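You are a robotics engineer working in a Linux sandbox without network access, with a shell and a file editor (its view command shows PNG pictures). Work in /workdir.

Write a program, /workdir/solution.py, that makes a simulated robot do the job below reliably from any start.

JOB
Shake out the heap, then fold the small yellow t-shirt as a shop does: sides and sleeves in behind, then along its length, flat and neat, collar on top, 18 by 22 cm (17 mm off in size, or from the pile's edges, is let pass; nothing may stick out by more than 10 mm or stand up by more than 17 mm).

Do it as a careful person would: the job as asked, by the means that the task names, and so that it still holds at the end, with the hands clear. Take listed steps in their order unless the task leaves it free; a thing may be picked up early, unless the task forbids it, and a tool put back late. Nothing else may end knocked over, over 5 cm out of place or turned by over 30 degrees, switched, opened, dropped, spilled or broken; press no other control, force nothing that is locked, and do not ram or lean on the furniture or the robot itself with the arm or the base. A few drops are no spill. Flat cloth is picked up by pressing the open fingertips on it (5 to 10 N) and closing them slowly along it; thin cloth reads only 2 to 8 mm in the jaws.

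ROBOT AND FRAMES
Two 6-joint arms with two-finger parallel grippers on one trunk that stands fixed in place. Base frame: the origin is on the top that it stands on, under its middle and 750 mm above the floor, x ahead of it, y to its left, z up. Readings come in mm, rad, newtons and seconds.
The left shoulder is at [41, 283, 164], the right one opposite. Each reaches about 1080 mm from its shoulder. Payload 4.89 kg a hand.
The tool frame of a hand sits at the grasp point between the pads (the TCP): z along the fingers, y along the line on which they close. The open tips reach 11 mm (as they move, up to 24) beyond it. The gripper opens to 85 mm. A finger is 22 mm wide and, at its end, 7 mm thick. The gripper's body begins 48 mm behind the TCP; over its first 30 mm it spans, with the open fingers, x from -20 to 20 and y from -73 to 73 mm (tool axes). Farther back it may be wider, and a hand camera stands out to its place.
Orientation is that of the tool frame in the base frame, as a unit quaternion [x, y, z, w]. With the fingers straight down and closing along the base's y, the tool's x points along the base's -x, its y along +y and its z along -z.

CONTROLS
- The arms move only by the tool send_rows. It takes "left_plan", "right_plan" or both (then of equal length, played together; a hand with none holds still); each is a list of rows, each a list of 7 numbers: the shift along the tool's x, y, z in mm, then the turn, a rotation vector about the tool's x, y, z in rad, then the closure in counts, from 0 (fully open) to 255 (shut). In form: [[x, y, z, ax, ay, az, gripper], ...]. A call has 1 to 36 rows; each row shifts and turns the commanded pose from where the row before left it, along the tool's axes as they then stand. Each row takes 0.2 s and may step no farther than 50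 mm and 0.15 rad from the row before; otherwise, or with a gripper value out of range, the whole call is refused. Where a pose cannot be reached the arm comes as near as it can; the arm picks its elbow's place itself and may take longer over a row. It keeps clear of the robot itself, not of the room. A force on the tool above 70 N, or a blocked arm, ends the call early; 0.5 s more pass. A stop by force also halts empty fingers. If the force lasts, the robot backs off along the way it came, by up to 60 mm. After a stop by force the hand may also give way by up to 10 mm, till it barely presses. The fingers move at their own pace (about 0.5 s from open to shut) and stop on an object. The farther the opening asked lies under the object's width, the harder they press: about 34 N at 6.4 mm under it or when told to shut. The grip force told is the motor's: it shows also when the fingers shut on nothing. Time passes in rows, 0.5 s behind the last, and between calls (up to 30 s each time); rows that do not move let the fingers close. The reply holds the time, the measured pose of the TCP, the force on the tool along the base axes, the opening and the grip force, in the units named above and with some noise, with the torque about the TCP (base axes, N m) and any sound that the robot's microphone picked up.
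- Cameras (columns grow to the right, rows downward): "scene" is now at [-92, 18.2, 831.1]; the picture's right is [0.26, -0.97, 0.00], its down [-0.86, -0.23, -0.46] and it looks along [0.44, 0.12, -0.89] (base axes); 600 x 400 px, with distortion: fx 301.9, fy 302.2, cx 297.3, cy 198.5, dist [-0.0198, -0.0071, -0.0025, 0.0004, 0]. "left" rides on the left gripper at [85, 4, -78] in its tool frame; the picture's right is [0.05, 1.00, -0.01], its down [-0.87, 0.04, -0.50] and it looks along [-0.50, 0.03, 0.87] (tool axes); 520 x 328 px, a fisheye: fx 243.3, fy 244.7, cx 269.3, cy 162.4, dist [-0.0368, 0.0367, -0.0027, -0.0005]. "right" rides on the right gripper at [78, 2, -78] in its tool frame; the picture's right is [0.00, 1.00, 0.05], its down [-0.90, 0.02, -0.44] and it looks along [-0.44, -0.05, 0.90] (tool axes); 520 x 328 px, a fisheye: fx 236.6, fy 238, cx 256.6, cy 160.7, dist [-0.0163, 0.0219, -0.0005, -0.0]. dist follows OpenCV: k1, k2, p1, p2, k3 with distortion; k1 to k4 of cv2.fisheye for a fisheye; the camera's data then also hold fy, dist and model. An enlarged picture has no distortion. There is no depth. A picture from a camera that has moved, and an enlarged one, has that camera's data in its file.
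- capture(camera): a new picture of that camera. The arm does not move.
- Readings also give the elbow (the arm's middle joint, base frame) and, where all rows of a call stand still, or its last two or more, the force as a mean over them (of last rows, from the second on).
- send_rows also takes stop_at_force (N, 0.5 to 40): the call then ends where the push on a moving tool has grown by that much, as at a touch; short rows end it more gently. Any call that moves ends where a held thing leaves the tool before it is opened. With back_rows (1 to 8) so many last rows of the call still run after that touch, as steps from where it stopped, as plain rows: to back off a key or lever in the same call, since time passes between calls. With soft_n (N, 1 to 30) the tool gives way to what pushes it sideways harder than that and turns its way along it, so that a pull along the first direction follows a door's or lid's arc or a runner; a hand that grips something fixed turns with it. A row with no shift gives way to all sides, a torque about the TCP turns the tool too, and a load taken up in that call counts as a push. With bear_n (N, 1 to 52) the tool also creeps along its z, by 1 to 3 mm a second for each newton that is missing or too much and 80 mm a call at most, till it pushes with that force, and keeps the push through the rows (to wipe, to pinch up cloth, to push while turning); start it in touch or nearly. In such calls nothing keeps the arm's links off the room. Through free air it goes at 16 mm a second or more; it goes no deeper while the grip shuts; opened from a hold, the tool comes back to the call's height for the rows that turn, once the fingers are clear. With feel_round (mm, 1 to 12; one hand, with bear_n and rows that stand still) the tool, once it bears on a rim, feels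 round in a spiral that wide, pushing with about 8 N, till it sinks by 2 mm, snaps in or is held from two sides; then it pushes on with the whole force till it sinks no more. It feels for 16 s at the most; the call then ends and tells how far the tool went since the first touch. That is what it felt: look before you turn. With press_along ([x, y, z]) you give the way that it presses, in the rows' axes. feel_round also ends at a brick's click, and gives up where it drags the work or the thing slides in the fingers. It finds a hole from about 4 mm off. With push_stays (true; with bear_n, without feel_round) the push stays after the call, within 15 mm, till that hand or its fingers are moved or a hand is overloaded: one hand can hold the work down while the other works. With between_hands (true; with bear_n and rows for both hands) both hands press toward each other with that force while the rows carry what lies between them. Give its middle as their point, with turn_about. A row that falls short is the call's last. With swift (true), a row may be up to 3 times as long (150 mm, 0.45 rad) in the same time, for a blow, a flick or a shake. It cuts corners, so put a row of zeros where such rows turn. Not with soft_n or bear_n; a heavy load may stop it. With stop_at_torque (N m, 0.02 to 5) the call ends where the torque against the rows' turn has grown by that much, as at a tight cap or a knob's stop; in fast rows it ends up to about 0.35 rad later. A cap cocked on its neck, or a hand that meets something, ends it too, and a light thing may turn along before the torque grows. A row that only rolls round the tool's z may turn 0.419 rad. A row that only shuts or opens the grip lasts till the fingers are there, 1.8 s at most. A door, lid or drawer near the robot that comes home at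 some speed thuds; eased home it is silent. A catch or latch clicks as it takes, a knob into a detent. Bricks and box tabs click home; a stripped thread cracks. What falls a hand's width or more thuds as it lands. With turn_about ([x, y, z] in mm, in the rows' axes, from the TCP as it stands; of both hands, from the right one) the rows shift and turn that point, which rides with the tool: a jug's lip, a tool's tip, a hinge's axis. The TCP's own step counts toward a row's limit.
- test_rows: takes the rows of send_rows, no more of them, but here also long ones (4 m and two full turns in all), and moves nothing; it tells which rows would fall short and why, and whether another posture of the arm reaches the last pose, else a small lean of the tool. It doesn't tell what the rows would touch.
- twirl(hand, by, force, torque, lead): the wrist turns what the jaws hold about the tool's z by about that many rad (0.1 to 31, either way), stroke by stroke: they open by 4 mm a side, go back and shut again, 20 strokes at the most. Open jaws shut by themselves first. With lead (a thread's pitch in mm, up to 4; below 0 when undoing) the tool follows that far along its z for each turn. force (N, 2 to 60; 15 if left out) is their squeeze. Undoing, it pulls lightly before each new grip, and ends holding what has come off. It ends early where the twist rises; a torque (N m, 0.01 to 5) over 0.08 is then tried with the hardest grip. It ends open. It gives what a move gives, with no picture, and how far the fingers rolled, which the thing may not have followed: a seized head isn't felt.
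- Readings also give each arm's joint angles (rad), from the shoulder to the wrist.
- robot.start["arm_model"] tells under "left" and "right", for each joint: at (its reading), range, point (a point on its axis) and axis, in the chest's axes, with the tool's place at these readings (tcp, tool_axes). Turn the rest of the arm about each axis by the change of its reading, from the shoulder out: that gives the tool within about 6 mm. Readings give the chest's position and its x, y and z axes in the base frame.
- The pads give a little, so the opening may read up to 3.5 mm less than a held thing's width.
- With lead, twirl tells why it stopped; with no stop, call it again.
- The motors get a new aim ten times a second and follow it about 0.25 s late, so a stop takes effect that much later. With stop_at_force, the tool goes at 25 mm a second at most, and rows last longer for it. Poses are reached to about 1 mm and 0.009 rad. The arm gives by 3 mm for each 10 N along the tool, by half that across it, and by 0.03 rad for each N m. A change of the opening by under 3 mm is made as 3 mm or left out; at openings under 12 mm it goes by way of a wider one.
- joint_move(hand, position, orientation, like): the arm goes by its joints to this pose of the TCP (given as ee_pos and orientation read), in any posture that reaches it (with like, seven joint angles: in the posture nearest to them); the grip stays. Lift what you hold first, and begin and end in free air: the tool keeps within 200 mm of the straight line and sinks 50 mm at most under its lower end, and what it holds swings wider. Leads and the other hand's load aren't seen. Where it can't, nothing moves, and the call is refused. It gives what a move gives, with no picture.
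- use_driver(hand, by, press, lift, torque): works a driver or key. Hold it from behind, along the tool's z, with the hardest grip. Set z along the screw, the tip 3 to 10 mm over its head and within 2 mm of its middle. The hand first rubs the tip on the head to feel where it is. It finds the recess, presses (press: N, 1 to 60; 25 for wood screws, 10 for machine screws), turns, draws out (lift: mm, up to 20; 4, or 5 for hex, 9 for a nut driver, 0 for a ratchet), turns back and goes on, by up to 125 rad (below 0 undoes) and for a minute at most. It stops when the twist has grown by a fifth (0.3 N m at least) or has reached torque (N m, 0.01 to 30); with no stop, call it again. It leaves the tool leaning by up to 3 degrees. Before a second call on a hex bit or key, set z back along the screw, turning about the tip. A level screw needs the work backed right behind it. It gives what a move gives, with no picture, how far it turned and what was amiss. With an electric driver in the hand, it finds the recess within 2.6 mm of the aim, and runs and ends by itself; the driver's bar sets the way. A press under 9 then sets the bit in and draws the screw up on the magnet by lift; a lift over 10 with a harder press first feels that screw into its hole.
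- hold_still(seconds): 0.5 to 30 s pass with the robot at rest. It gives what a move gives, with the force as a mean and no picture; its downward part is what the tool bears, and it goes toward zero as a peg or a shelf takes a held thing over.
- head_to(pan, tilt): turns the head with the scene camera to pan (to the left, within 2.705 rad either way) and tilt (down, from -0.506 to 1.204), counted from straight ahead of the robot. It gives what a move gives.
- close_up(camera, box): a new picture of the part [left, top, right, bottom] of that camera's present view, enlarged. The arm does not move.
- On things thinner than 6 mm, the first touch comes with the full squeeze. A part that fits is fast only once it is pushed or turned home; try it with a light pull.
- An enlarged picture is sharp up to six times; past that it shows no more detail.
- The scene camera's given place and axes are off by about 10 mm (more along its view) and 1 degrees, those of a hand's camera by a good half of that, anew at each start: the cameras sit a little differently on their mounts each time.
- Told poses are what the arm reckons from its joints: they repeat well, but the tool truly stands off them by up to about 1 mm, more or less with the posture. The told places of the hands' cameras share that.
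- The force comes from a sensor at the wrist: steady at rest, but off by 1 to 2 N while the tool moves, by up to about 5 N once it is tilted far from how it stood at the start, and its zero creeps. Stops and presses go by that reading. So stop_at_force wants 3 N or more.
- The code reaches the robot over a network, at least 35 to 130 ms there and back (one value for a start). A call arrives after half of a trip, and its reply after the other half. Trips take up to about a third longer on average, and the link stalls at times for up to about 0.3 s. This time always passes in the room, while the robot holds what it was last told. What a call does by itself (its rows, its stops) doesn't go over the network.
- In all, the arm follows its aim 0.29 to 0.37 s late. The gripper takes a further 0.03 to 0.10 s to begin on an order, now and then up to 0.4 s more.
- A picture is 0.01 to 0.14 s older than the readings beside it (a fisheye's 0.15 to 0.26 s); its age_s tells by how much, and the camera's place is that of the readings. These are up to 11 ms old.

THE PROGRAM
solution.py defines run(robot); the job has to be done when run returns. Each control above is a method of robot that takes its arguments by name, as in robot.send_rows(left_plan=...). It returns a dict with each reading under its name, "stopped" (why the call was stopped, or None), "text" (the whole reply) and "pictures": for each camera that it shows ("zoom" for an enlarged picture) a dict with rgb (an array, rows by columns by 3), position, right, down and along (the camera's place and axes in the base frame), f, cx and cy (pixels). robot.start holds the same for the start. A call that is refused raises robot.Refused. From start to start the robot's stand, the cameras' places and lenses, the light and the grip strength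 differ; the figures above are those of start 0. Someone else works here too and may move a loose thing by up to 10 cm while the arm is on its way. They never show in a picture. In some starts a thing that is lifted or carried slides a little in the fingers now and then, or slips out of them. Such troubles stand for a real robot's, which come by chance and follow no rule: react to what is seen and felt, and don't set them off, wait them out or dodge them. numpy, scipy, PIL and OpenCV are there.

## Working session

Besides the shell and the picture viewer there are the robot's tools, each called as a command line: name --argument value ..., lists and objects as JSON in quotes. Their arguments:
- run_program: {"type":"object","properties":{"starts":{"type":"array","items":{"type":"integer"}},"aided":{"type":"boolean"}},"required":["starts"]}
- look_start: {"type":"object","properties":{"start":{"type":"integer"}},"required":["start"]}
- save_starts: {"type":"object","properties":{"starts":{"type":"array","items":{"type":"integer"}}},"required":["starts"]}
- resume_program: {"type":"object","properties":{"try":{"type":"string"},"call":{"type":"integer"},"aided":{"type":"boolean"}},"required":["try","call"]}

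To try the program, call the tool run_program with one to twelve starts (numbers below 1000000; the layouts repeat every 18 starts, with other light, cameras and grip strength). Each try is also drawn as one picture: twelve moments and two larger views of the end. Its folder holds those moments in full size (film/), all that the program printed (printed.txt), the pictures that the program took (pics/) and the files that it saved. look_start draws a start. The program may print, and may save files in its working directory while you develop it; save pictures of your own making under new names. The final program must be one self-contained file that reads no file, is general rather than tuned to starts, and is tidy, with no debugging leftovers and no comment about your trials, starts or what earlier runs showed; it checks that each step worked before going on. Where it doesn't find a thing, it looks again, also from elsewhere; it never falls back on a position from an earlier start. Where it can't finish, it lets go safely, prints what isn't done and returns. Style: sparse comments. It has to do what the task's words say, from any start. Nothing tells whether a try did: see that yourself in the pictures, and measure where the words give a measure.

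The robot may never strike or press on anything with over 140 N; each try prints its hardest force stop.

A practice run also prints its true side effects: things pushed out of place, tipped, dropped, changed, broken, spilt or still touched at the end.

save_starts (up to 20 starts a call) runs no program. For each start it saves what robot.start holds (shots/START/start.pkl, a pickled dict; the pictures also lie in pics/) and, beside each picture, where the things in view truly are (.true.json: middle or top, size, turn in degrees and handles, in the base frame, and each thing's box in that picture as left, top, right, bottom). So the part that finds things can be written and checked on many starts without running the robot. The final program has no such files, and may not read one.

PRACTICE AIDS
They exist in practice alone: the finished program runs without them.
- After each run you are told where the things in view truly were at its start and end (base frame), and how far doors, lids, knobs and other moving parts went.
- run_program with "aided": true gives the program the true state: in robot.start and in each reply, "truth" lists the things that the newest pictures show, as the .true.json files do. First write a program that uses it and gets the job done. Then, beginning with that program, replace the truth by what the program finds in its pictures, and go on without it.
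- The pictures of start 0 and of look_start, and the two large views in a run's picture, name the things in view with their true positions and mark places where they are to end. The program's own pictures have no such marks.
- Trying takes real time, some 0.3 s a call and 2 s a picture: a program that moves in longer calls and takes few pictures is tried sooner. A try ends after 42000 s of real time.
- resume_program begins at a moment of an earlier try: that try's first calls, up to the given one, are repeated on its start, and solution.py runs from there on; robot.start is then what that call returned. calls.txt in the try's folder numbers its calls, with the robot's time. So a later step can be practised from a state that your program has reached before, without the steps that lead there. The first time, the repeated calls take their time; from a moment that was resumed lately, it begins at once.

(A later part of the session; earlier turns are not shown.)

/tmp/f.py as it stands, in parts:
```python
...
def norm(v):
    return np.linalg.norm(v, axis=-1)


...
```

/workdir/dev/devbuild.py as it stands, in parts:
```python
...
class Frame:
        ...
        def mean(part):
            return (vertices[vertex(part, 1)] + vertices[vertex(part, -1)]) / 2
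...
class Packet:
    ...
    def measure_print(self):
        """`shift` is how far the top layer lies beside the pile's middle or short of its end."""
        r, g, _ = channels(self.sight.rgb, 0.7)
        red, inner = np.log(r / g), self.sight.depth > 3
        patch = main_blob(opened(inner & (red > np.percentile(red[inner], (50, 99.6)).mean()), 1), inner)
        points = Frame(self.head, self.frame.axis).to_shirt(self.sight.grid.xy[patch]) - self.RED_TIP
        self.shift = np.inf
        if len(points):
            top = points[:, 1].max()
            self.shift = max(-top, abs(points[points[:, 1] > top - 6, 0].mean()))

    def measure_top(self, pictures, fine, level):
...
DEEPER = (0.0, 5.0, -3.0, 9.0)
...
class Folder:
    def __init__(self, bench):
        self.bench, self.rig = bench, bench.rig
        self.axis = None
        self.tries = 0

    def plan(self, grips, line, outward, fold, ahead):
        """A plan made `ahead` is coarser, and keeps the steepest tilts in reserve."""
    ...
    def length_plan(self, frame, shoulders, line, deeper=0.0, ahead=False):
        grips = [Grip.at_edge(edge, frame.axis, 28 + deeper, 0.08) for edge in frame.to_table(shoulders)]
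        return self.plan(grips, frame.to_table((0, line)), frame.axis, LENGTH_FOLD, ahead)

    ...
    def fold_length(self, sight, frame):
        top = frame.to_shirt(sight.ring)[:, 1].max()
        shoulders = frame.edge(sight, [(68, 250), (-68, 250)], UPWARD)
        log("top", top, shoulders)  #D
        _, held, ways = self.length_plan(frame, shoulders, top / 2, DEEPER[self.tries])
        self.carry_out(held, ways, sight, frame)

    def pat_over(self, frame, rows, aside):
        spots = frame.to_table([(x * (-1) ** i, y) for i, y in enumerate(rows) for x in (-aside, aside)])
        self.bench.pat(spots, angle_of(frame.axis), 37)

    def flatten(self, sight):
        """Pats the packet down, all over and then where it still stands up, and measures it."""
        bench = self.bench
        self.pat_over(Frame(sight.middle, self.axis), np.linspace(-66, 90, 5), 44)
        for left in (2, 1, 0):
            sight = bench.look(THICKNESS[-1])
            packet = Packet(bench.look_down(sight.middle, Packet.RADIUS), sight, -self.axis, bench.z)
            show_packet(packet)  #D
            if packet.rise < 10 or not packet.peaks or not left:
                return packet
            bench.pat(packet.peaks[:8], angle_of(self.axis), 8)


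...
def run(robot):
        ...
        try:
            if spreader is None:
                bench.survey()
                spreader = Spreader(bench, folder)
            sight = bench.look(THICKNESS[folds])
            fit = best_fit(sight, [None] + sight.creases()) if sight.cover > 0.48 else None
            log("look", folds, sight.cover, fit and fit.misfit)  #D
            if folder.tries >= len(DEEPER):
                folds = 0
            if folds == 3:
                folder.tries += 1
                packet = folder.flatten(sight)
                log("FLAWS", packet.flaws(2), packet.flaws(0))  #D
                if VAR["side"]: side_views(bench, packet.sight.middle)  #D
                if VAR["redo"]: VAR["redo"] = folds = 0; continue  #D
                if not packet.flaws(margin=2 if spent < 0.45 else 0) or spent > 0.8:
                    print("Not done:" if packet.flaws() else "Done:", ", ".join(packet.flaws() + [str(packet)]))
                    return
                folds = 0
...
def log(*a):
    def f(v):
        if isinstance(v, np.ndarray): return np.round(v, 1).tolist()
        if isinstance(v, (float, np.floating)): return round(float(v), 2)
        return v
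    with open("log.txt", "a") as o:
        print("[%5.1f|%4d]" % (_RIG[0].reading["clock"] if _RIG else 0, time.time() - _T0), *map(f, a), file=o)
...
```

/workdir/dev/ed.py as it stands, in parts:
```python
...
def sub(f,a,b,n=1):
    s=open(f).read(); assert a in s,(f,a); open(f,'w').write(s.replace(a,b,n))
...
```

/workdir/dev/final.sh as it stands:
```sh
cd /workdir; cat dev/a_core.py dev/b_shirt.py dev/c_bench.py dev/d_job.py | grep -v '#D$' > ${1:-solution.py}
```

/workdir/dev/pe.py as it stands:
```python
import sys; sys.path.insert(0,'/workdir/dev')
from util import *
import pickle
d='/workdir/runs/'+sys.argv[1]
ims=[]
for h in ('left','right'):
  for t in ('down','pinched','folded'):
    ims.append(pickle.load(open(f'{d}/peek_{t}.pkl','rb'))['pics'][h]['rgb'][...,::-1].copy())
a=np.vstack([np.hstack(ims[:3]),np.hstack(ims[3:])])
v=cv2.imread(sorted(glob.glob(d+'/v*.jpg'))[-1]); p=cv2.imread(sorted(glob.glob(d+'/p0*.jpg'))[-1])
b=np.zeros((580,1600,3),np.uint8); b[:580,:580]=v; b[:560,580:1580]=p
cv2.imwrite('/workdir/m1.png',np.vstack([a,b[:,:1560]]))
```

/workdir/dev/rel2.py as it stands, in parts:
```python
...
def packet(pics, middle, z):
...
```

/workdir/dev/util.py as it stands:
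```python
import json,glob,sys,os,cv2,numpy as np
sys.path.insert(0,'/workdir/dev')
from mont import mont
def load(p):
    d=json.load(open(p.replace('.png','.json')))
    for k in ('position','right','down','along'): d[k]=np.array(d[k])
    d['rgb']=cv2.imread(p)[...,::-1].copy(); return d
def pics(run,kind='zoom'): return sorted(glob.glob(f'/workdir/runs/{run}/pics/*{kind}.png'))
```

View /workdir/m1.png

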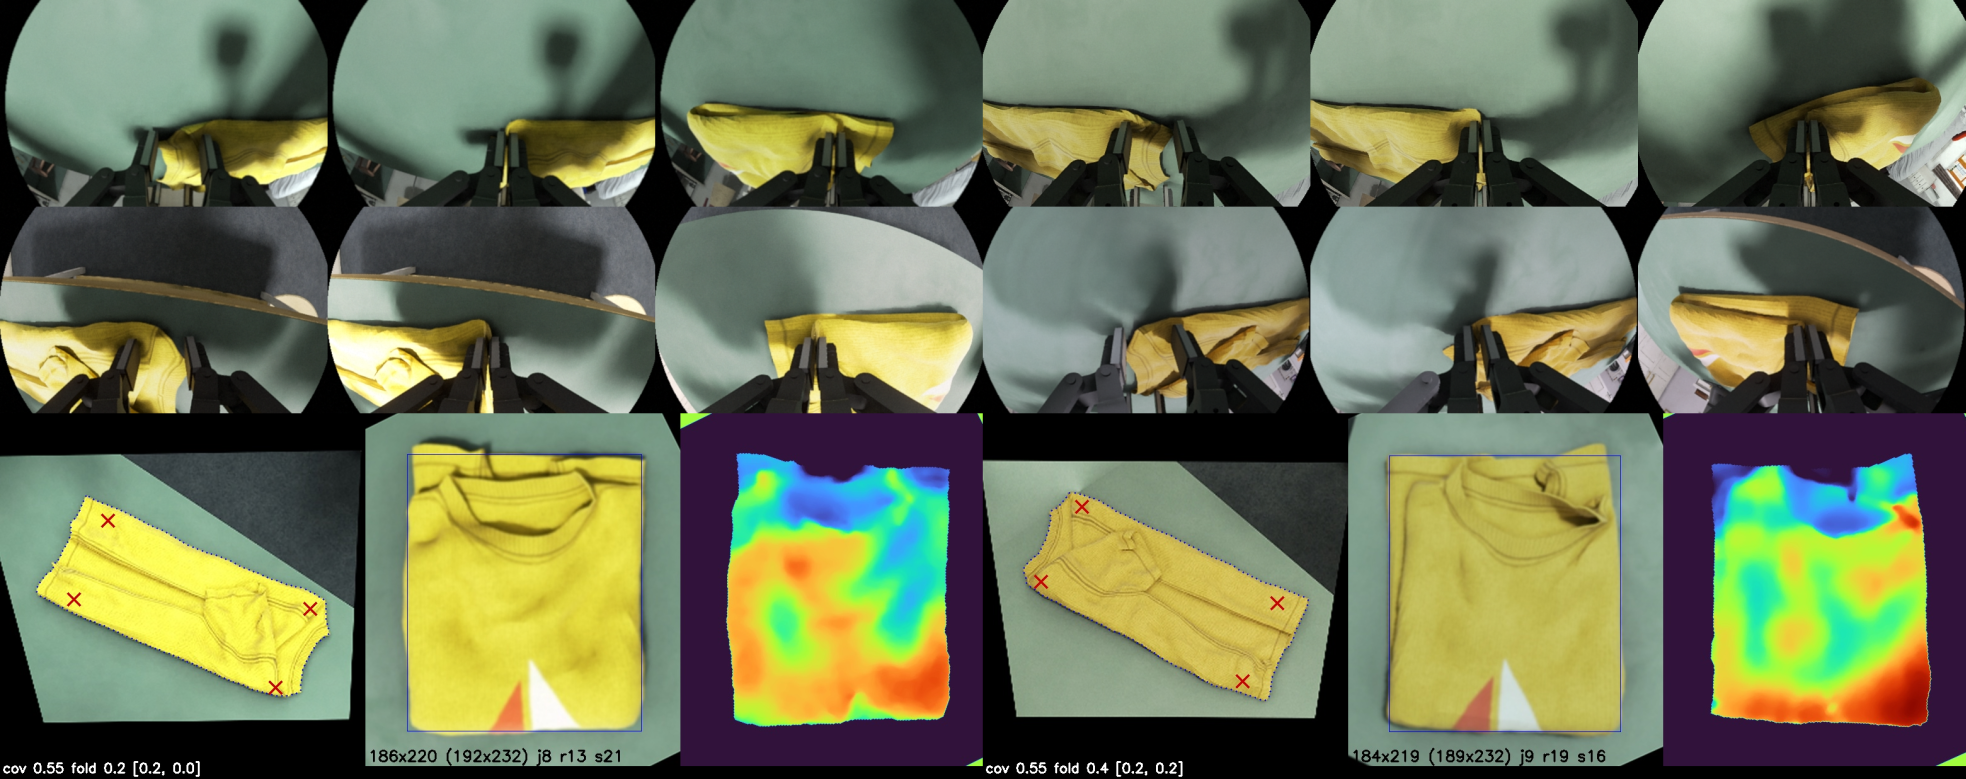

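```bash
cd /workdir && ls runs | tail -4 && tail -5 solution.py && sh dev/final.sh /tmp/f.py && cmp /tmp/f.py dev/old/final24.py && echo "sources = final24"; grep -h PACKET runs/023_start*/log.txt | cut -c1-80
```

```text
025_start226
026_start225
027_start226
028_start218
    peek(bench, "folded", sight)
    bench.let_go(held)
    sight = bench.look(THICKNESS[-1])
    packet = Packet(bench.look_down(sight.middle, Packet.RADIUS), sight, -frame.axis, bench.z)
    show_packet(packet); print(packet)
sources = final24
[194.9|2702] PACKET 174x209 (177x220) jut 10 rise 15
[213.4|2759] PACKET 173x210 (178x220) jut 9 rise 13
[232.1|2809] PACKET 174x210 (178x221) jut 10 rise 13
[487.4|7001] PACKET 182x208 (189x213) jut 4 rise 12
[511.2|7201] PACKET 182x210 (186x222) jut 7 rise 11
[529.2|7293] PACKET 183x211 (187x223) jut 7 rise 11
[165.9|2441] PACKET 176x212 (182x220) jut 5 rise 22
[189.7|2601] PACKET 176x212 (182x220) jut 6 rise 12
[214.5|2733] PACKET 175x212 (182x217) jut 7 rise 12
[234.1|2962] PACKET 170x209 (174x215) jut 5 rise 13
[255.9|3046] PACKET 170x209 (176x214) jut 4 rise 11
[274.8|3095] PACKET 171x209 (176x215) jut 5 rise 11
[173.5|2418] PACKET 184x218 (190x225) jut 5 rise 13
[190.2|2498] PACKET 186x218 (189x225) jut 4 rise 11
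[209.5|2623] PACKET 185x220 (189x226) jut 3 rise 12
[234.6|3091] PACKET 189x217 (196x226) jut 7 rise 26
[254.1|3155] PACKET 190x217 (202x221) jut 8 rise 14
[275.4|3270] PACKET 192x218 (202x221) jut 7 rise 11
[455.0|6114] PACKET 187x216 (190x223) jut 5 rise 13
[474.3|6212] PACKET 188x215 (191x223) jut 5 rise 11
[494.1|6367] PACKET 188x216 (192x222) jut 5 rise 9
[251.7|3157] PACKET 188x210 (195x217) jut 5 rise 13
[275.2|3317] PACKET 190x214 (196x217) jut 3 rise 11
[297.2|3469] PACKET 191x211 (197x217) jut 3 rise 9
[524.2|7447] PACKET 172x212 (177x215) jut 3 rise 12
[546.6|7621] PACKET 173x212 (176x215) jut 2 rise 17
[565.3|7714] PACKET 172x212 (177x215) jut 3 rise 15
[768.3|9406] PACKET 172x209 (178x216) jut 5 rise 11
[788.7|9460] PACKET 172x211 (176x216) jut 4 rise 11
[807.3|9506] PACKET 172x211 (176x217) jut 5 rise 11
[185.3|2592] PACKET 170x208 (177x215) jut 6 rise 16
[206.0|2667] PACKET 171x208 (178x216) jut 7 rise 14
[225.5|2727] PACKET 172x209 (179x218) jut 7 rise 12
[178.6|2686] PACKET 173x214 (177x219) jut 5 rise 9
[158.1|2188] PACKET 172x209 (176x213) jut 3 rise 20
[180.0|2354] PACKET 172x211 (177x215) jut 3 rise 14
[201.5|2478] PACKET 176x210 (182x215) jut 3 rise 13
[281.2|3853] PACKET 175x207 (178x213) jut 3 rise 12
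[301.8|4017] PACKET 176x208 (180x214) jut 3 rise 12
[321.8|4138] PACKET 177x208 (181x213) jut 3 rise 12
[168.2|2368] PACKET 177x217 (181x222) jut 4 rise 18
[188.9|2501] PACKET 182x216 (185x218) jut 2 rise 10
[338.4|4730] PACKET 176x204 (183x209) jut 5 rise 10
[597.3|8851] PACKET 168x205 (171x211) jut 5 rise 10
[613.9|8878] PACKET 168x204 (172x211) jut 5 rise 7
[912.4|10753] PACKET 172x206 (179x211) jut 5 rise 10
[930.7|10817] PACKET 172x206 (180x212) jut 5 rise 10
[949.1|10865] PACKET 173x206 (180x212) jut 4 rise 9
```

resume_program --try "024_start220" --call 198 --aided true

```text
start 220: the program ran to its end; ended at 397 s after 27 calls; force stops 0; side effects: none; picture: runs/029_start220/film.png
truly, at the start (base frame, mm): small yellow t-shirt middle [380.0, -68.0, 33.0], its own corners (two of the hem, then the upper outer ends) [[361.0, 9.0, -2.0], [381.0, -71.0, 13.0], [313.0, -100.0, 23.0], [438.0, -88.0, -2.0]], the middle of its top edge [282.0, -81.0, 1.0], 15% lying open
truly, at the end (base frame, mm): small yellow t-shirt middle [289.0, 2.0, 10.0], its own corners (two of the hem, then the upper outer ends) [[225.0, 87.0, 4.0], [281.0, 111.0, 15.0], [270.0, 15.0, 6.0], [341.0, 47.0, 12.0]], the middle of its top edge [251.0, 89.0, 14.0], 27% lying open
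the folded shirt measures 184 by 211 mm, its top layer is 11 mm off, and cloth sticks out by 7 mm and stands up by 13 mm at most
```

```bash
cd /workdir && cut -c1-330 runs/029_start220/log.txt; python dev/pe.py 029_start220; python -c "
import cv2,numpy as np
cv2.imwrite('m1.png',cv2.resize(cv2.imread('m1.png'),None,fx=.8,fy=.8,interpolation=cv2.INTER_AREA))"; diff <(sed -n '/^class Fold:/,/^class Folder/p' runs/023_start*/solution.py | head -28) <(sed -n '/^class Fold:/,/^class Folder/p' dev/old/final24.py)
```

```text
[372.5|1944] variant {'snap': 0, 'side': 0, 'redo': 0, 'k': 0}
[372.5|1947] truth [[224,94,4],[280,116,15],[327,-200,16],[439,-180,8]] [406,-282,-2] 0.5 top 26.0 [332.0, -100.0, 4.0] 
[372.5|1947] strip [88, 88, 88, 88, 88, 88, 89, 89, 90, 90, 90, 89, 88, 87, 87, 87, 88, 87, 87, 89, 89, 87, 87] [-86, -87, -88, -91, -92, -92, -92, -92, -94, -90, -88, -86, -84, -86, -86, -86, -87, -87, -88, -89, -88, -87, -89] [-1, -1, 0, 0, 0, 0, 0, 1, 4, 3, 1]
[372.5|1947] frame [243.4, 109.1] [38.7, -92.2]
[372.5|1947] top 434.06 [[68.0, 427.5], [-68.0, 418.5]] nape [[407.5, -281.3]]
[372.5|1947] ACT 1 fold 0.5 [0.0, 0.4] [335.5, -285.5] [457.4, -224.5] [196.4, 45.4] [325.3, 89.8]
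[377.6|1955] down l [472.4, -238.5, 27.1] F[0.1, 0.0, 1.0] w36.4 r [343.3, -303.5, 23.4] F[-0.2, 0.0, 1.7] w36.8 
[380.2|1990] pinched l [464.7, -225.3, 25.5] F[0.7, -2.7, 8.0] w5.5 r [337.8, -289.8, 24.5] F[1.2, -2.2, 8.6] w2.9 
[384.7|2047] folded l [331.2, 102.2, 35.1] F[-0.4, -0.4, 2.0] w5.2 r [192.0, 54.0, 34.8] F[0.3, -0.2, 2.0] w2.4 
[388.3|2074] truth [[225,87,4],[281,111,15],[270,15,6],[341,47,12]] [251,89,14] 0.27 top 35.0 [289.0, 2.0, 10.0] 
[396.6|2084] PACKET 184x211 (191x216) j7 r13 s11
0a1,29
> class Fold:
>     """An arc `rise` times as high as its radius; the crease takes up `bend`, and the hands let go at `layers`."""
> 
>     def __init__(self, rise, bend, layers, leans):
>         self.rise, self.bend, self.layers, self.leans = rise, bend, layers, leans
> 
>     def arc(self, start, line, outward, table, lean, steps):
>         """The way of a hand that folds what it holds over the line through `line`."""
>         radius = (start[:2] - line) @ outward
>         turn = 2 * wrap(angle_of(perp(outward)) - start[YAW], np.pi)
>         end = table + self.layers + 9 * np.sin(lean) + 11 * np.sin(norm(start[LEAN]))
>         way = []
>         for share in np.arange(1, steps + 1) / steps:
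>             gone = (2 * radius - self.bend) * (1 - np.cos(np.pi * share)) / 2
>             z = start[2] + share * (end - start[2]) + self.rise * radius * np.sin(np.pi * share)
>             way.append(pose(start[:2] - gone * outward, z, start[YAW] + share * turn,
>                             start[LEAN] + share * lean * outward, seconds=2.0 / steps))
>         return way
> 
> 
> LEANS = (0.7, 0.4, 0.1)
> SIDE_FOLD = Fold(rise=0.8, bend=7.0, layers=9.0, leans=LEANS)
> LENGTH_FOLD = Fold(rise=0.75, bend=6.0, layers=12.0, leans=LEANS[1:])
> TILTS = (0.0, 0.2, -0.2, 0.4, -0.4, 0.6, -0.6)
> DEEPER = (0.0, 5.0, -3.0, 9.0)
> SIDE_HEIGHTS = np.arange(30.0, 361, 15)
> 
> 
> class Folder:
```

View /workdir/m1.png

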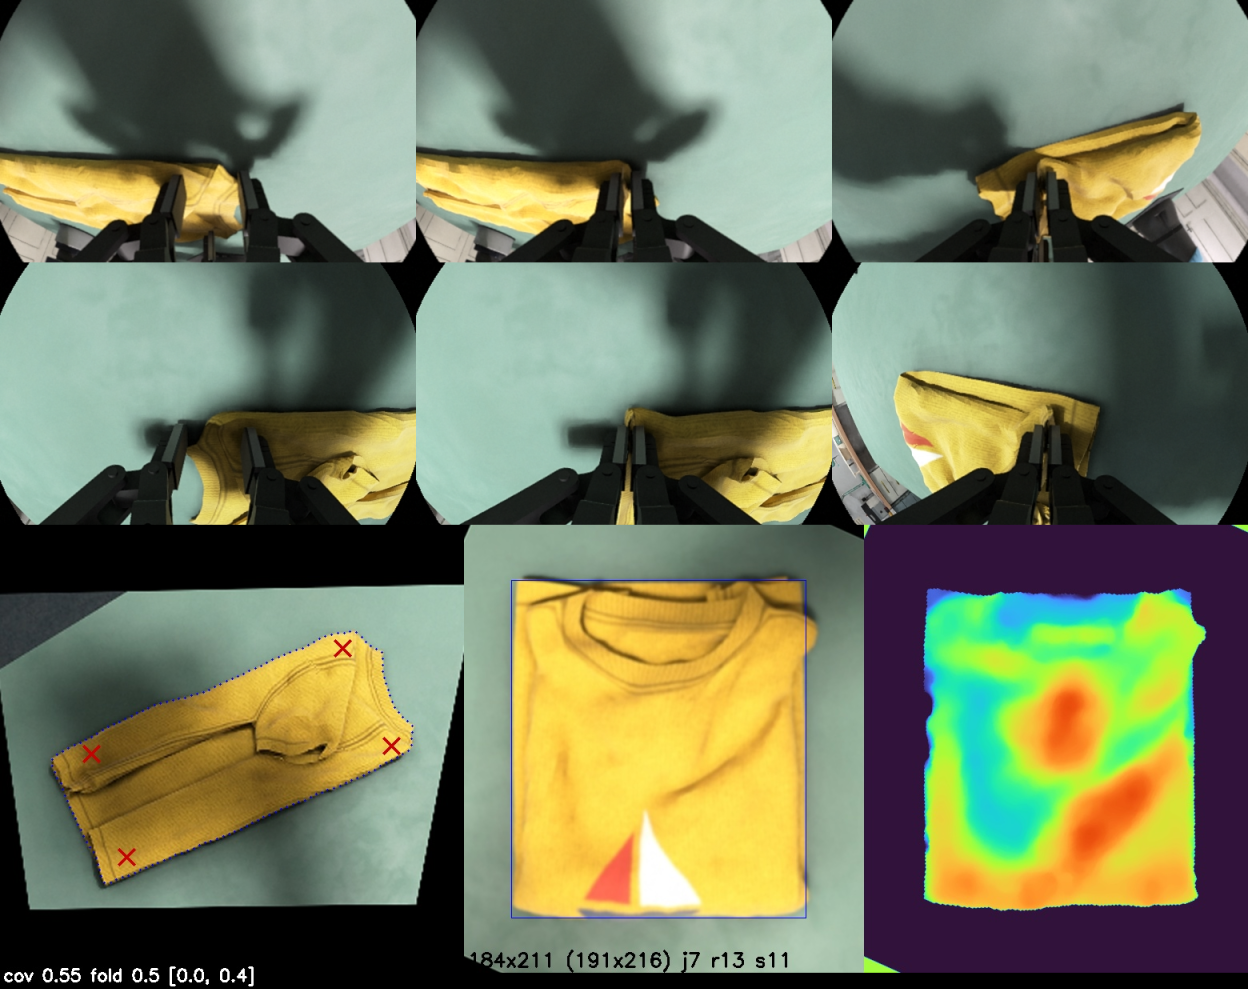

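```bash
cd /workdir && grep -h SETBACK runs/0{16,17,23}_start*/log.txt | sed 's/^[^S]*//' | cut -c1-150 | sort | uniq -c | sort -rn | head; python - <<'E'
import re,glob
import numpy as np
for tag in ('down','pinched','folded','laid'):
    v=[]
    for f in glob.glob('/workdir/runs/0[12][367]_start*/log.txt'):
        if f.split('/')[3][:3] not in('016','017','023'): continue
        for l in open(f):
            if '] '+tag in l: v+= [np.linalg.norm(eval(m)) for m in re.findall(r'F(\[.*?\])',l)]
    print(tag,len(v),np.round(np.percentile(v,[50,90,99,100])), np.round(sorted(v)[-6:]))
E
cat runs/024_start225/printed.txt; python - <<'E'
L=[l.split() for l in open('/workdir/runs/024_start225/calls.txt')]
print([l for l in L if len(l)>4][:10])
t=0;s=''
for l in L:
    try: u=float(l[1])
    except: continue
    s+= ' %.1f'%(u-t) if l[3]=='send_rows' else (' |%s'%l[0] if l[3]=='capture' else ' z')
    t=u
import re
print(re.sub(r' \|(\d+) z',r'\n\1 z',s))
E
```

```text
     15 SETBACK the left hand holds no cloth []
      2 SETBACK stopped in row 4 (left hand): the held thing left the tool; the commanded pose is now the measured one ['stopped in row 4 (left hand): the hel
      1 SETBACK the shirt has been moved []
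      1 SETBACK the right hand holds no cloth []
      1 SETBACK the right hand holds no cloth ["stopped in row 13 (left hand): the force on the tool changed by as much as was asked; the commanded pose now l
      1 SETBACK the left hand holds no cloth ["stopped in row 6 (right hand): the force on the tool changed by as much as was asked; the commanded pose now li
      1 SETBACK stopped in row 8 (left hand): the force on the tool passed its limit at 84 N (the readings are from after the stop); the commanded pose is now
      1 SETBACK stopped in row 6 (left hand): the held thing left the tool; the commanded pose is now the measured one ['stopped in row 6 (left hand): the hel
      1 SETBACK stopped in row 12 (left hand): the held thing left the tool; the commanded pose is now the measured one ['stopped in row 12 (left hand): the h
down 896 [ 3.  9. 12. 16.] [13. 14. 15. 16. 16. 16.]
pinched 894 [ 8. 10. 25. 41.] [26. 27. 29. 30. 34. 41.]
folded 192 [2. 4. 6. 7.] [5. 5. 6. 6. 6. 7.]
laid 650 [2. 3. 4. 6.] [5. 5. 5. 5. 6. 6.]
Done: the folded shirt measures 179 by 217 mm, its top layer is 15 mm off, and cloth sticks out by 5 mm and stands up by 13 mm at most
[]
 z 1.9 |3 |4 2.0 z z |8 2.4 z z 1.3 3.1 1.3 3.0 2.1
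17 z 2.0 |20 1.4 2.0 2.3 3.3 2.1 5.5 3.6
28 z 1.9 |31 1.4 2.3 2.3 2.9 2.3 2.3 4.2 3.1
40 z 1.8 |43 1.3 2.1 2.3 3.4 3.1 2.1 4.3 3.8
52 z 3.3 |55 1.7 2.3 2.9 1.1 2.1 z 4.5 3.4
64 z 4.3 |67 1.7 2.3 2.7 1.3 2.2 z 4.3 3.6
76 z 2.5 |79 1.9 2.3 3.1 3.0
84 z 2.7 |87 1.8 2.9 4.1 3.3
92 z 2.2 7.9 4.5 2.1
98 z 2.2
101 z 1.6 z 1.6 z 1.9 3.9 5.7 2.8
111 z 2.3
114 z 1.5 z 1.5 z 1.7 3.2 6.5 2.7
124 z 2.2
127 z 1.5 z 1.5 z 1.9
134 z 2.0 |137 1.3 2.2 2.3 3.4 2.1 5.4 3.7
145 z 2.1 |148 1.3 2.3 2.3 3.3 2.1 5.5 3.6
156 z 1.9 |159 1.4 2.3 2.3 2.7 2.9 2.1 4.1 3.6
168 z 2.0 |171 1.3 2.1 2.3 2.9 2.4 2.3 4.1 3.9
180 z 2.4 |183 1.7 3.0 3.1 1.1 3.0 z 5.9 3.1
192 z 6.0 |195 1.7 2.3 2.7 1.1 2.1 z 4.3 3.6
204 z 3.1 |207 1.7 2.3 3.1 3.0
212 z 2.8 |215 1.7 2.3 4.0
219 z 2.8 |222 1.7 2.3 4.0
226 z 2.7 |229 1.7 2.4 3.2
233 z 2.7 |236 1.7 2.4 3.7 3.3
241 z 2.3 7.9 4.5 2.3
247 z 2.3
250 z 1.6 z 1.5 z 2.6 4.3 7.7 2.8
260 z 2.3
263 z 1.5 z 1.5 z 1.8 2.7 6.7 2.4
273 z 2.3
276 z 1.5 z 1.5 z 1.7
283 z 1.8 |286 1.3 2.4 2.9 3.5 2.1 5.4 4.2
294 z 2.5 |297 1.3 2.2 2.3 2.9 2.3 2.1 4.3 2.9
306 z 2.1 |309 1.3 2.1 2.3 3.1 2.9 2.1 4.1 3.1
318 z 2.3 |321 1.3 2.1 2.3 3.3 2.1 5.2 3.7
329 z 2.0 |332 1.3 2.4 2.9 2.9 2.7 2.1 4.5 3.6
341 z 2.3 |344 1.7 3.0 3.0 1.1 2.1 z 5.9 3.8
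353 z 2.4 |356 1.7 2.3 2.7 1.1 2.1 z 4.3 3.6
365 z 2.5 |368 1.8 2.3 3.1 2.8
373 z 2.7 |376 1.7 2.3 4.0
380 z 2.8 |383 1.7 2.3 4.0
387 z 2.8 |390 2.5 2.3 3.9 3.5
395 z 2.4 7.9 4.5 2.1
401 z 2.2
404 z 1.5 z 1.5 z 2.6 3.4 5.5 3.6
414 z 2.2
417 z 1.5 z 1.5 z 1.7 3.4 6.5 2.8
427 z 2.3
430 z 1.5 z 1.5 z 1.8
437 z 1.8 |440 1.3 2.1 2.3 3.5 2.1 5.4 4.1
448 z 1.9 |451 1.4 2.1 2.2 8.3
456 z 2.1 |459 1.3 2.8 2.3 2.8 2.7 2.3 4.4 3.0
468 z 2.4 |471 1.8 2.3 2.9 1.1 2.1 z 5.2 3.7
480 z 6.9 |483 1.8 2.5 2.7 1.1 2.2 z 4.7 2.9
492 z 2.7 |495 1.7 3.0 3.7 1.1 2.0 2.1 z 5.6 3.5
505 z 4.6 |508 1.8 2.3 2.9 1.3 2.1 z 4.6 3.3
517 z 3.1 |520 1.7 2.9 3.1 3.6
525 z 2.3 |528 1.3 2.2 2.3 3.3 2.7 2.1 4.4 3.7
537 z 3.4 |540 1.4 2.0 2.4 3.3 2.2 2.1 4.8 3.0
549 z 1.8 |552 1.3 2.1 2.3 3.5 2.1 5.3 4.1
560 z 2.0 |563 1.3 2.3 2.4 2.9 2.4 2.3 4.2 2.9
572 z 2.3 |575 1.8 2.3 2.8 1.1 2.1 z 5.1 3.1
584 z 2.7 |587 1.7 2.3 3.3 1.5 2.1 z 5.6 3.4
596 z 2.1 |599 1.4 2.3 2.9 2.7 2.2 2.1 4.5 3.1
608 z 2.4 |611 1.7 2.3 3.1 1.1 2.1 z 6.1 3.7
620 z 2.4 |623 1.7 2.3 2.7 1.1 2.1 z 4.4 3.5
632 z 3.1 |635 1.7 2.3 3.3 2.9
640 z 2.7 |643 1.8 2.3 4.0
647 z 2.9 |650 1.7 2.3 3.7 3.4
655 z 2.4 7.9 4.5 2.2
661 z 2.3
664 z 1.5 z 1.5 z 1.8 3.3 7.9 1.5 2.8
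675 z 2.3
678 z 1.5 z 1.5 z 2.6 2.8 7.4 2.7
688 z 2.2
691 z 1.5 z 1.5 z 1.9
698 z 1.8 |701 1.3 2.1 2.3 3.5 2.1 5.4 4.4
709 z 2.1 |712 2.2 2.4 2.3 2.7 2.6 2.1 4.3 2.9
721 z 2.3 |724 1.7 3.0 2.9 1.5 2.1 z 5.2 3.1
733 z 2.2 |736 1.8 2.2 2.7 1.1 2.1 z 4.8 2.9
745 z 2.3 |748 1.7 2.3 3.1 2.9
753 z 2.7 |756 1.8 2.2 4.2 4.1
761 z 1.8 7.9 4.5 2.1
767 z 2.4
770 z 1.5 z 1.5 z 1.9 3.6 5.7 2.3
780 z 2.3
783 z 1.5 z 1.5 z 2.6 4.4 7.9 1.5 2.9
794 z 2.2
797 z 1.5 z 1.5 z 1.7
```

```bash
cd /workdir && cp dev/old/var_std.py dev/var.py && cp dev/d_job.py dev/old/d_job24.py && python - <<'E'
exec(open('/workdir/dev/ed.py').read())
sub(D,'''"""`shift` is how far the top layer lies beside the pile's middle or short of its end."""''',
      '''"""How far the top layer lies `short` of the pile's end; `shift` is that or its offset sideways."""''')
sub(D,'''        self.shift = np.inf
        if len(points):
            top = points[:, 1].max()
            self.shift = max(-top, abs(points[points[:, 1] > top - 6, 0].mean()))
''','''        self.short, self.shift = 0.0, np.inf
        if len(points):
            self.short = -points[:, 1].max()
            self.shift = max(self.short, abs(points[-points[:, 1] < self.short + 6, 0].mean()))
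''')
sub(D,'bend=6.0, layers=12.0','bend=4.0, layers=12.0')
sub(D,'''        self.axis = None
        self.tries = 0
''','''        self.axis = None
        self.tries = 0
        self.farther = 0.0
''')
sub(D,'self.length_plan(frame, shoulders, top / 2, DEEPER[self.tries])','self.length_plan(frame, shoulders, (top - self.farther) / 2, DEEPER[self.tries])')
sub(D,'''    def pat_over(''','''    def learn_from(self, packet):
        """Carries the collar farther next time if it has landed short."""
        if packet.shift < 45:
            self.farther = np.clip(self.farther + 0.5 * (packet.short - 5), -4, 14)

    def pat_over(''')
sub(D,'''            if packet.rise < 10 or not packet.peaks or not left:''','''            beyond_patting = packet.shift > 22 or packet.jut > 15
            if packet.rise < 10 or beyond_patting or not packet.peaks or not left:''')
sub(D,'''                    return
                folds = 0
''','''                    return
                folder.learn_from(packet)
                folds = 0
''')
E
sh dev/build.sh && cp solution.py dev/devbuild.py && sh dev/final.sh && diff dev/old/final24.py solution.py; python -m pyflakes solution.py 2>&1 | head; awk 'length>120' solution.py; python dev/rej.py 024 | cut -c1-60 | head -30; cat dev/fake.py | head -60
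```

```text
1124c1124
<         """`shift` is how far the top layer lies beside the pile's middle or short of its end."""
---
>         """How far the top layer lies `short` of the pile's end; `shift` is that or its offset sideways."""
1129c1129
<         self.shift = np.inf
---
>         self.short, self.shift = 0.0, np.inf
1131,1132c1131,1132
<             top = points[:, 1].max()
<             self.shift = max(-top, abs(points[points[:, 1] > top - 6, 0].mean()))
---
>             self.short = -points[:, 1].max()
>             self.shift = max(self.short, abs(points[-points[:, 1] < self.short + 6, 0].mean()))
1191c1191
< LENGTH_FOLD = Fold(rise=0.75, bend=6.0, layers=12.0, leans=LEANS[1:])
---
> LENGTH_FOLD = Fold(rise=0.75, bend=4.0, layers=12.0, leans=LEANS[1:])
1201a1202
>         self.farther = 0.0
1290c1291
<         _, held, ways = self.length_plan(frame, shoulders, top / 2, DEEPER[self.tries])
---
>         _, held, ways = self.length_plan(frame, shoulders, (top - self.farther) / 2, DEEPER[self.tries])
1292a1294,1298
>     def learn_from(self, packet):
>         """Carries the collar farther next time if it has landed short."""
>         if packet.shift < 45:
>             self.farther = np.clip(self.farther + 0.5 * (packet.short - 5), -4, 14)
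> 
1304c1310,1311
<             if packet.rise < 10 or not packet.peaks or not left:
---
>             beyond_patting = packet.shift > 22 or packet.jut > 15
>             if packet.rise < 10 or beyond_patting or not packet.peaks or not left:
1660a1668
>                 folder.learn_from(packet)
python3.13: No module named pyflakes
216 133 175x215 (178x220) j3 r8 s9 [] [ 431. -100.] [ 0.3 -1
217 145 188x217 (191x226) j5 r12 s14 ['its layers are not fl
217 312 186x220 (199x228) j7 r13 s27 ['its size is off', 'it
217 429 183x216 (187x225) j7 r13 s13 [] [394. 282.] [0.6 0.8
217 545 181x214 (185x217) j3 r11 s10 [] [395. 285.] [0.6 0.8
218 104 187x218 (193x230) j9 r10 s12 ['cloth sticks out'] [3
218 281 176x214 (184x219) j7 r10 s8 [] [444.  64.] [0.4 0.9]
219 119 178x213 (183x218) j3 r10 s5 [] [393. -86.] [ 0. -1.]
220 104 178x214 (189x218) j10 r10 s0 ['cloth sticks out'] [3
220 240 186x216 (202x224) j16 r13 s8 ['its size is off', 'cl
220 372 174x213 (178x223) j8 r10 s4 [] [399.  39.] [-0.5  0.
220 480 184x222 (199x233) j12 r10 s21 ['its size is off', 'i
220 610 175x210 (179x217) j4 r11 s1 [] [389.  42.] [-0.5  0.
221 126 171x217 (174x223) j5 r9 s11 [] [344. 145.] [0. 1.]
222 183 174x214 (178x222) j4 r10 s6 [] [372.  77.] [-0.2  1.
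223 193 169x209 (173x214) j4 r13 s3 [] [ 349. -117.] [-0.2 -
224 130 174x207 (177x215) j5 r9 s6 [] [335.  47.] [-0.3  0.9
225 119 190x219 (196x230) j8 r18 s32 ['its size is off', 'it
225 275 195x219 (198x223) j3 r14 s22 ['its size is off', 'it
225 429 185x228 (195x233) j5 r13 s37 ['its size is off', 'it
225 689 188x220 (196x232) j7 r13 s20 ['its size is off', 'it
225 795 178x216 (185x224) j6 r13 s14 ['its layers are not fl
226 127 188x223 (195x231) j6 r10 s25 ['its size is off', 'it
226 267 192x218 (198x230) j8 r8 s12 ['its size is off'] [463
226 436 178x217 (183x225) j7 r9 s9 [] [466. 258.] [0.5 0.9]
229 119 175x219 (180x222) j3 r9 s8 [] [333.  42.] [-0.6 -0.8
"""Kinematic stand-in: replays pictures, checks row limits and catches plain bugs."""
import sys,pickle,time,os; sys.path.insert(0,'/workdir/dev')
from util import *
from scipy.spatial.transform import Rotation as Rot
from kin import Arm as KArm
class Fake:
    class Refused(Exception): pass
    def __init__(s,n,shots):
        s.start=pickle.load(open(f'/workdir/shots/{n}/start.pkl','rb')); s.r=dict(s.start); s.shots=shots; s.i=0; s.held=False
        s.k={h:KArm(s.start['arm_model'][h],np.array([0,0,164.])) for h in('left','right')}; s.q={h:s.k[h].at for h in s.k}
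    def head_to(s,**k): return s.r
    def hold_still(s,**k): return s.r
    def test_rows(s,**k): return {'text':'every row is in reach'}
    def capture(s,camera): return {'pictures':{camera:s.shots[min(s.i,len(s.shots)-1)]}}
    def close_up(s,camera,box): return {'pictures':{'zoom':s.shots[min(s.i,len(s.shots)-1)]}}
    def send_rows(s,**k):
        r=s.r=dict(s.r); r['stopped']=None
        for h in s.k:
            if h+'_plan' not in k: continue
            p=np.array(r[h+'_ee_pos']); R=Rot.from_quat(r[h+'_orientation']); rows=np.array(k[h+'_plan']); m=3 if k.get('swift') else 1
            assert len(rows)<=36 and np.linalg.norm(rows[:,:3],axis=1).max()<=50*m and np.linalg.norm(rows[:,3:6],axis=1).max()<=.15*m,rows
            for row in rows:
                p=p+R.apply(row[:3]); R=R*Rot.from_rotvec(row[3:6])
                q=s.k[h].ik(p,R.as_matrix(),s.q[h])
                if q is None: print('IK FAIL',h,p)
                else: s.q[h]=q
                if 'stop_at_force' in k and p[2]<21: r['stopped']='force'; break
            r[h+'_ee_pos']=np.round(p,1).tolist(); r[h+'_orientation']=R.as_quat().tolist(); r[h+'_width']=max(4,round(85-rows[-1,6]/3))
            r[h+'_joint angles']=np.insert(s.q[h],2,0).tolist()
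            if 'bear_n' in k: s.held=True
        if s.held and min(r['left_width'],r['right_width'])>20: s.held=False; s.i+=1
        r['clock']+=len(rows)*.2+.7
        return r
if __name__=='__main__':
    os.makedirs('/tmp/f',exist_ok=True); os.chdir('/tmp/f'); os.system('rm -f /tmp/f/*')
    G={}; exec(open('/workdir/solution.py').read(),G)
    n=int(sys.argv[1]); sh=[load(pics(f'006_start{n}','scene')[1]),load(pics(f'006_start{n}')[5]),load(pics(f'006_start{n}')[-1])]
    base=sh[0]; sh=sh[:1]
    def shot(P,mark=None):
        f=dict(base); f['rgb']=f['rgb'].copy()
        put=lambda P,c:cv2.fillPoly(f['rgb'],[np.round(16*G['project'](f,np.c_[G['turned'](P-[0,215],0.3)+[380,-20],0*P[:,0]])).astype(np.int32)],c,shift=4)
        f['rgb'][cv2.dilate((G['yellowness'](f['rgb'])>0.22).astype(np.uint8),np.ones((5,5)))>0]=f['rgb'][240,300]
        put(P,(230,200,60))
        if mark is not None: put(np.array([(-25,-25),(25,-25),(0,30)])+mark,(60,80,150))
        sh.append(f)
    P=G['PATTERN']; shot(P); shot(P,(0,250)); shot(np.maximum(P,(-86,0))); shot(np.clip(P,(-86,0),(86,500))); shot(np.clip(P,(-88,0),(88,216)),(0,170))
    G['Spreader'].front_in_sight=lambda s:False
    G['run'](Fake(n,sh)); print(open('log.txt').read())
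```

```bash
cd /workdir && cp solution.py dev/old/final30.py && python - <<'E'
import json,glob
for n in range(18):
    f=glob.glob(f'/workdir/shots/{n}/pics/*scene.true.json')
    if f: t=json.load(open(f[0])); t=t if isinstance(t,list) else t.get('things',t); print(n,str([(x.get('centre'),x.get('own_corners')) for x in t if 'lies_open' in x])[:150])
E
```

```text
0 [([333.0, 21.0, 22.0], [[409.0, 45.0, -8.0], [341.0, 18.0, -9.0], [262.0, 104.0, -9.0], [405.0, -40.0, -9.0]])]
1 [([262.0, 23.0, 33.0], [[321.0, 12.0, -1.0], [270.0, 0.0, 11.0], [210.0, 85.0, -2.0], [273.0, -64.0, 3.0]])]
2 [([384.0, 10.0, 27.0], [[448.0, -37.0, -4.0], [387.0, 2.0, -4.0], [410.0, 117.0, -4.0], [376.0, -84.0, -4.0]])]
3 [([361.0, -33.0, 29.0], [[410.0, -25.0, -1.0], [398.0, -14.0, -1.0], [306.0, 44.0, -1.0], [446.0, -38.0, -1.0]])]
4 [([380.0, -68.0, 33.0], [[361.0, 9.0, -2.0], [381.0, -71.0, 13.0], [313.0, -100.0, 23.0], [438.0, -88.0, -2.0]])]
5 [([235.0, 4.0, 20.0], [[310.0, 58.0, -5.0], [235.0, 27.0, 24.0], [188.0, 110.0, -6.0], [282.0, -69.0, -6.0]])]
6 [([352.0, 19.0, 24.0], [[292.0, -31.0, -6.0], [344.0, 19.0, -6.0], [451.0, -30.0, -7.0], [263.0, 49.0, -7.0]])]
7 [([305.0, 3.0, 26.0], [[310.0, -102.0, -2.0], [311.0, -39.0, 5.0], [404.0, -86.0, -3.0], [229.0, 88.0, -3.0]])]
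8 [([402.0, 53.0, 20.0], [[395.0, -6.0, -4.0], [418.0, 32.0, 13.0], [480.0, -12.0, -7.0], [273.0, 41.0, -7.0]])]
9 [([420.0, 11.0, 25.0], [[497.0, 19.0, -3.0], [438.0, 34.0, -3.0], [376.0, 88.0, -3.0], [469.0, -80.0, -4.0]])]
10 [([280.0, 56.0, 22.0], [[238.0, 84.0, -2.0], [215.0, 54.0, -2.0], [261.0, -51.0, -2.0], [187.0, 127.0, -2.0]])]
11 [([307.0, 24.0, 23.0], [[380.0, -1.0, -5.0], [340.0, 43.0, -5.0], [305.0, 100.0, -6.0], [327.0, -75.0, -6.0]])]
12 [([256.0, 67.0, 32.0], [[188.0, 108.0, 1.0], [253.0, 74.0, 1.0], [241.0, -42.0, 1.0], [254.0, 161.0, 1.0]])]
13 [([253.0, 15.0, 19.0], [[191.0, 31.0, -3.0], [259.0, 7.0, 18.0], [202.0, -96.0, -3.0], [257.0, 146.0, -3.0]])]
14 [([256.0, -21.0, 32.0], [[314.0, -76.0, 1.0], [258.0, -29.0, 1.0], [294.0, 82.0, 1.0], [237.0, -114.0, 1.0]])]
15 [([264.0, 61.0, 25.0], [[196.0, 101.0, -6.0], [261.0, 68.0, -6.0], [249.0, -48.0, -6.0], [262.0, 155.0, -6.0]])]
16 [([281.0, 40.0, 24.0], [[194.0, 104.0, -4.0], [261.0, 63.0, -4.0], [272.0, 5.0, -4.0], [299.0, 95.0, -2.0]])]
17 [([256.0, 54.0, 27.0], [[188.0, 95.0, -4.0], [252.0, 61.0, -4.0], [241.0, -55.0, -4.0], [254.0, 148.0, -4.0]])]
```

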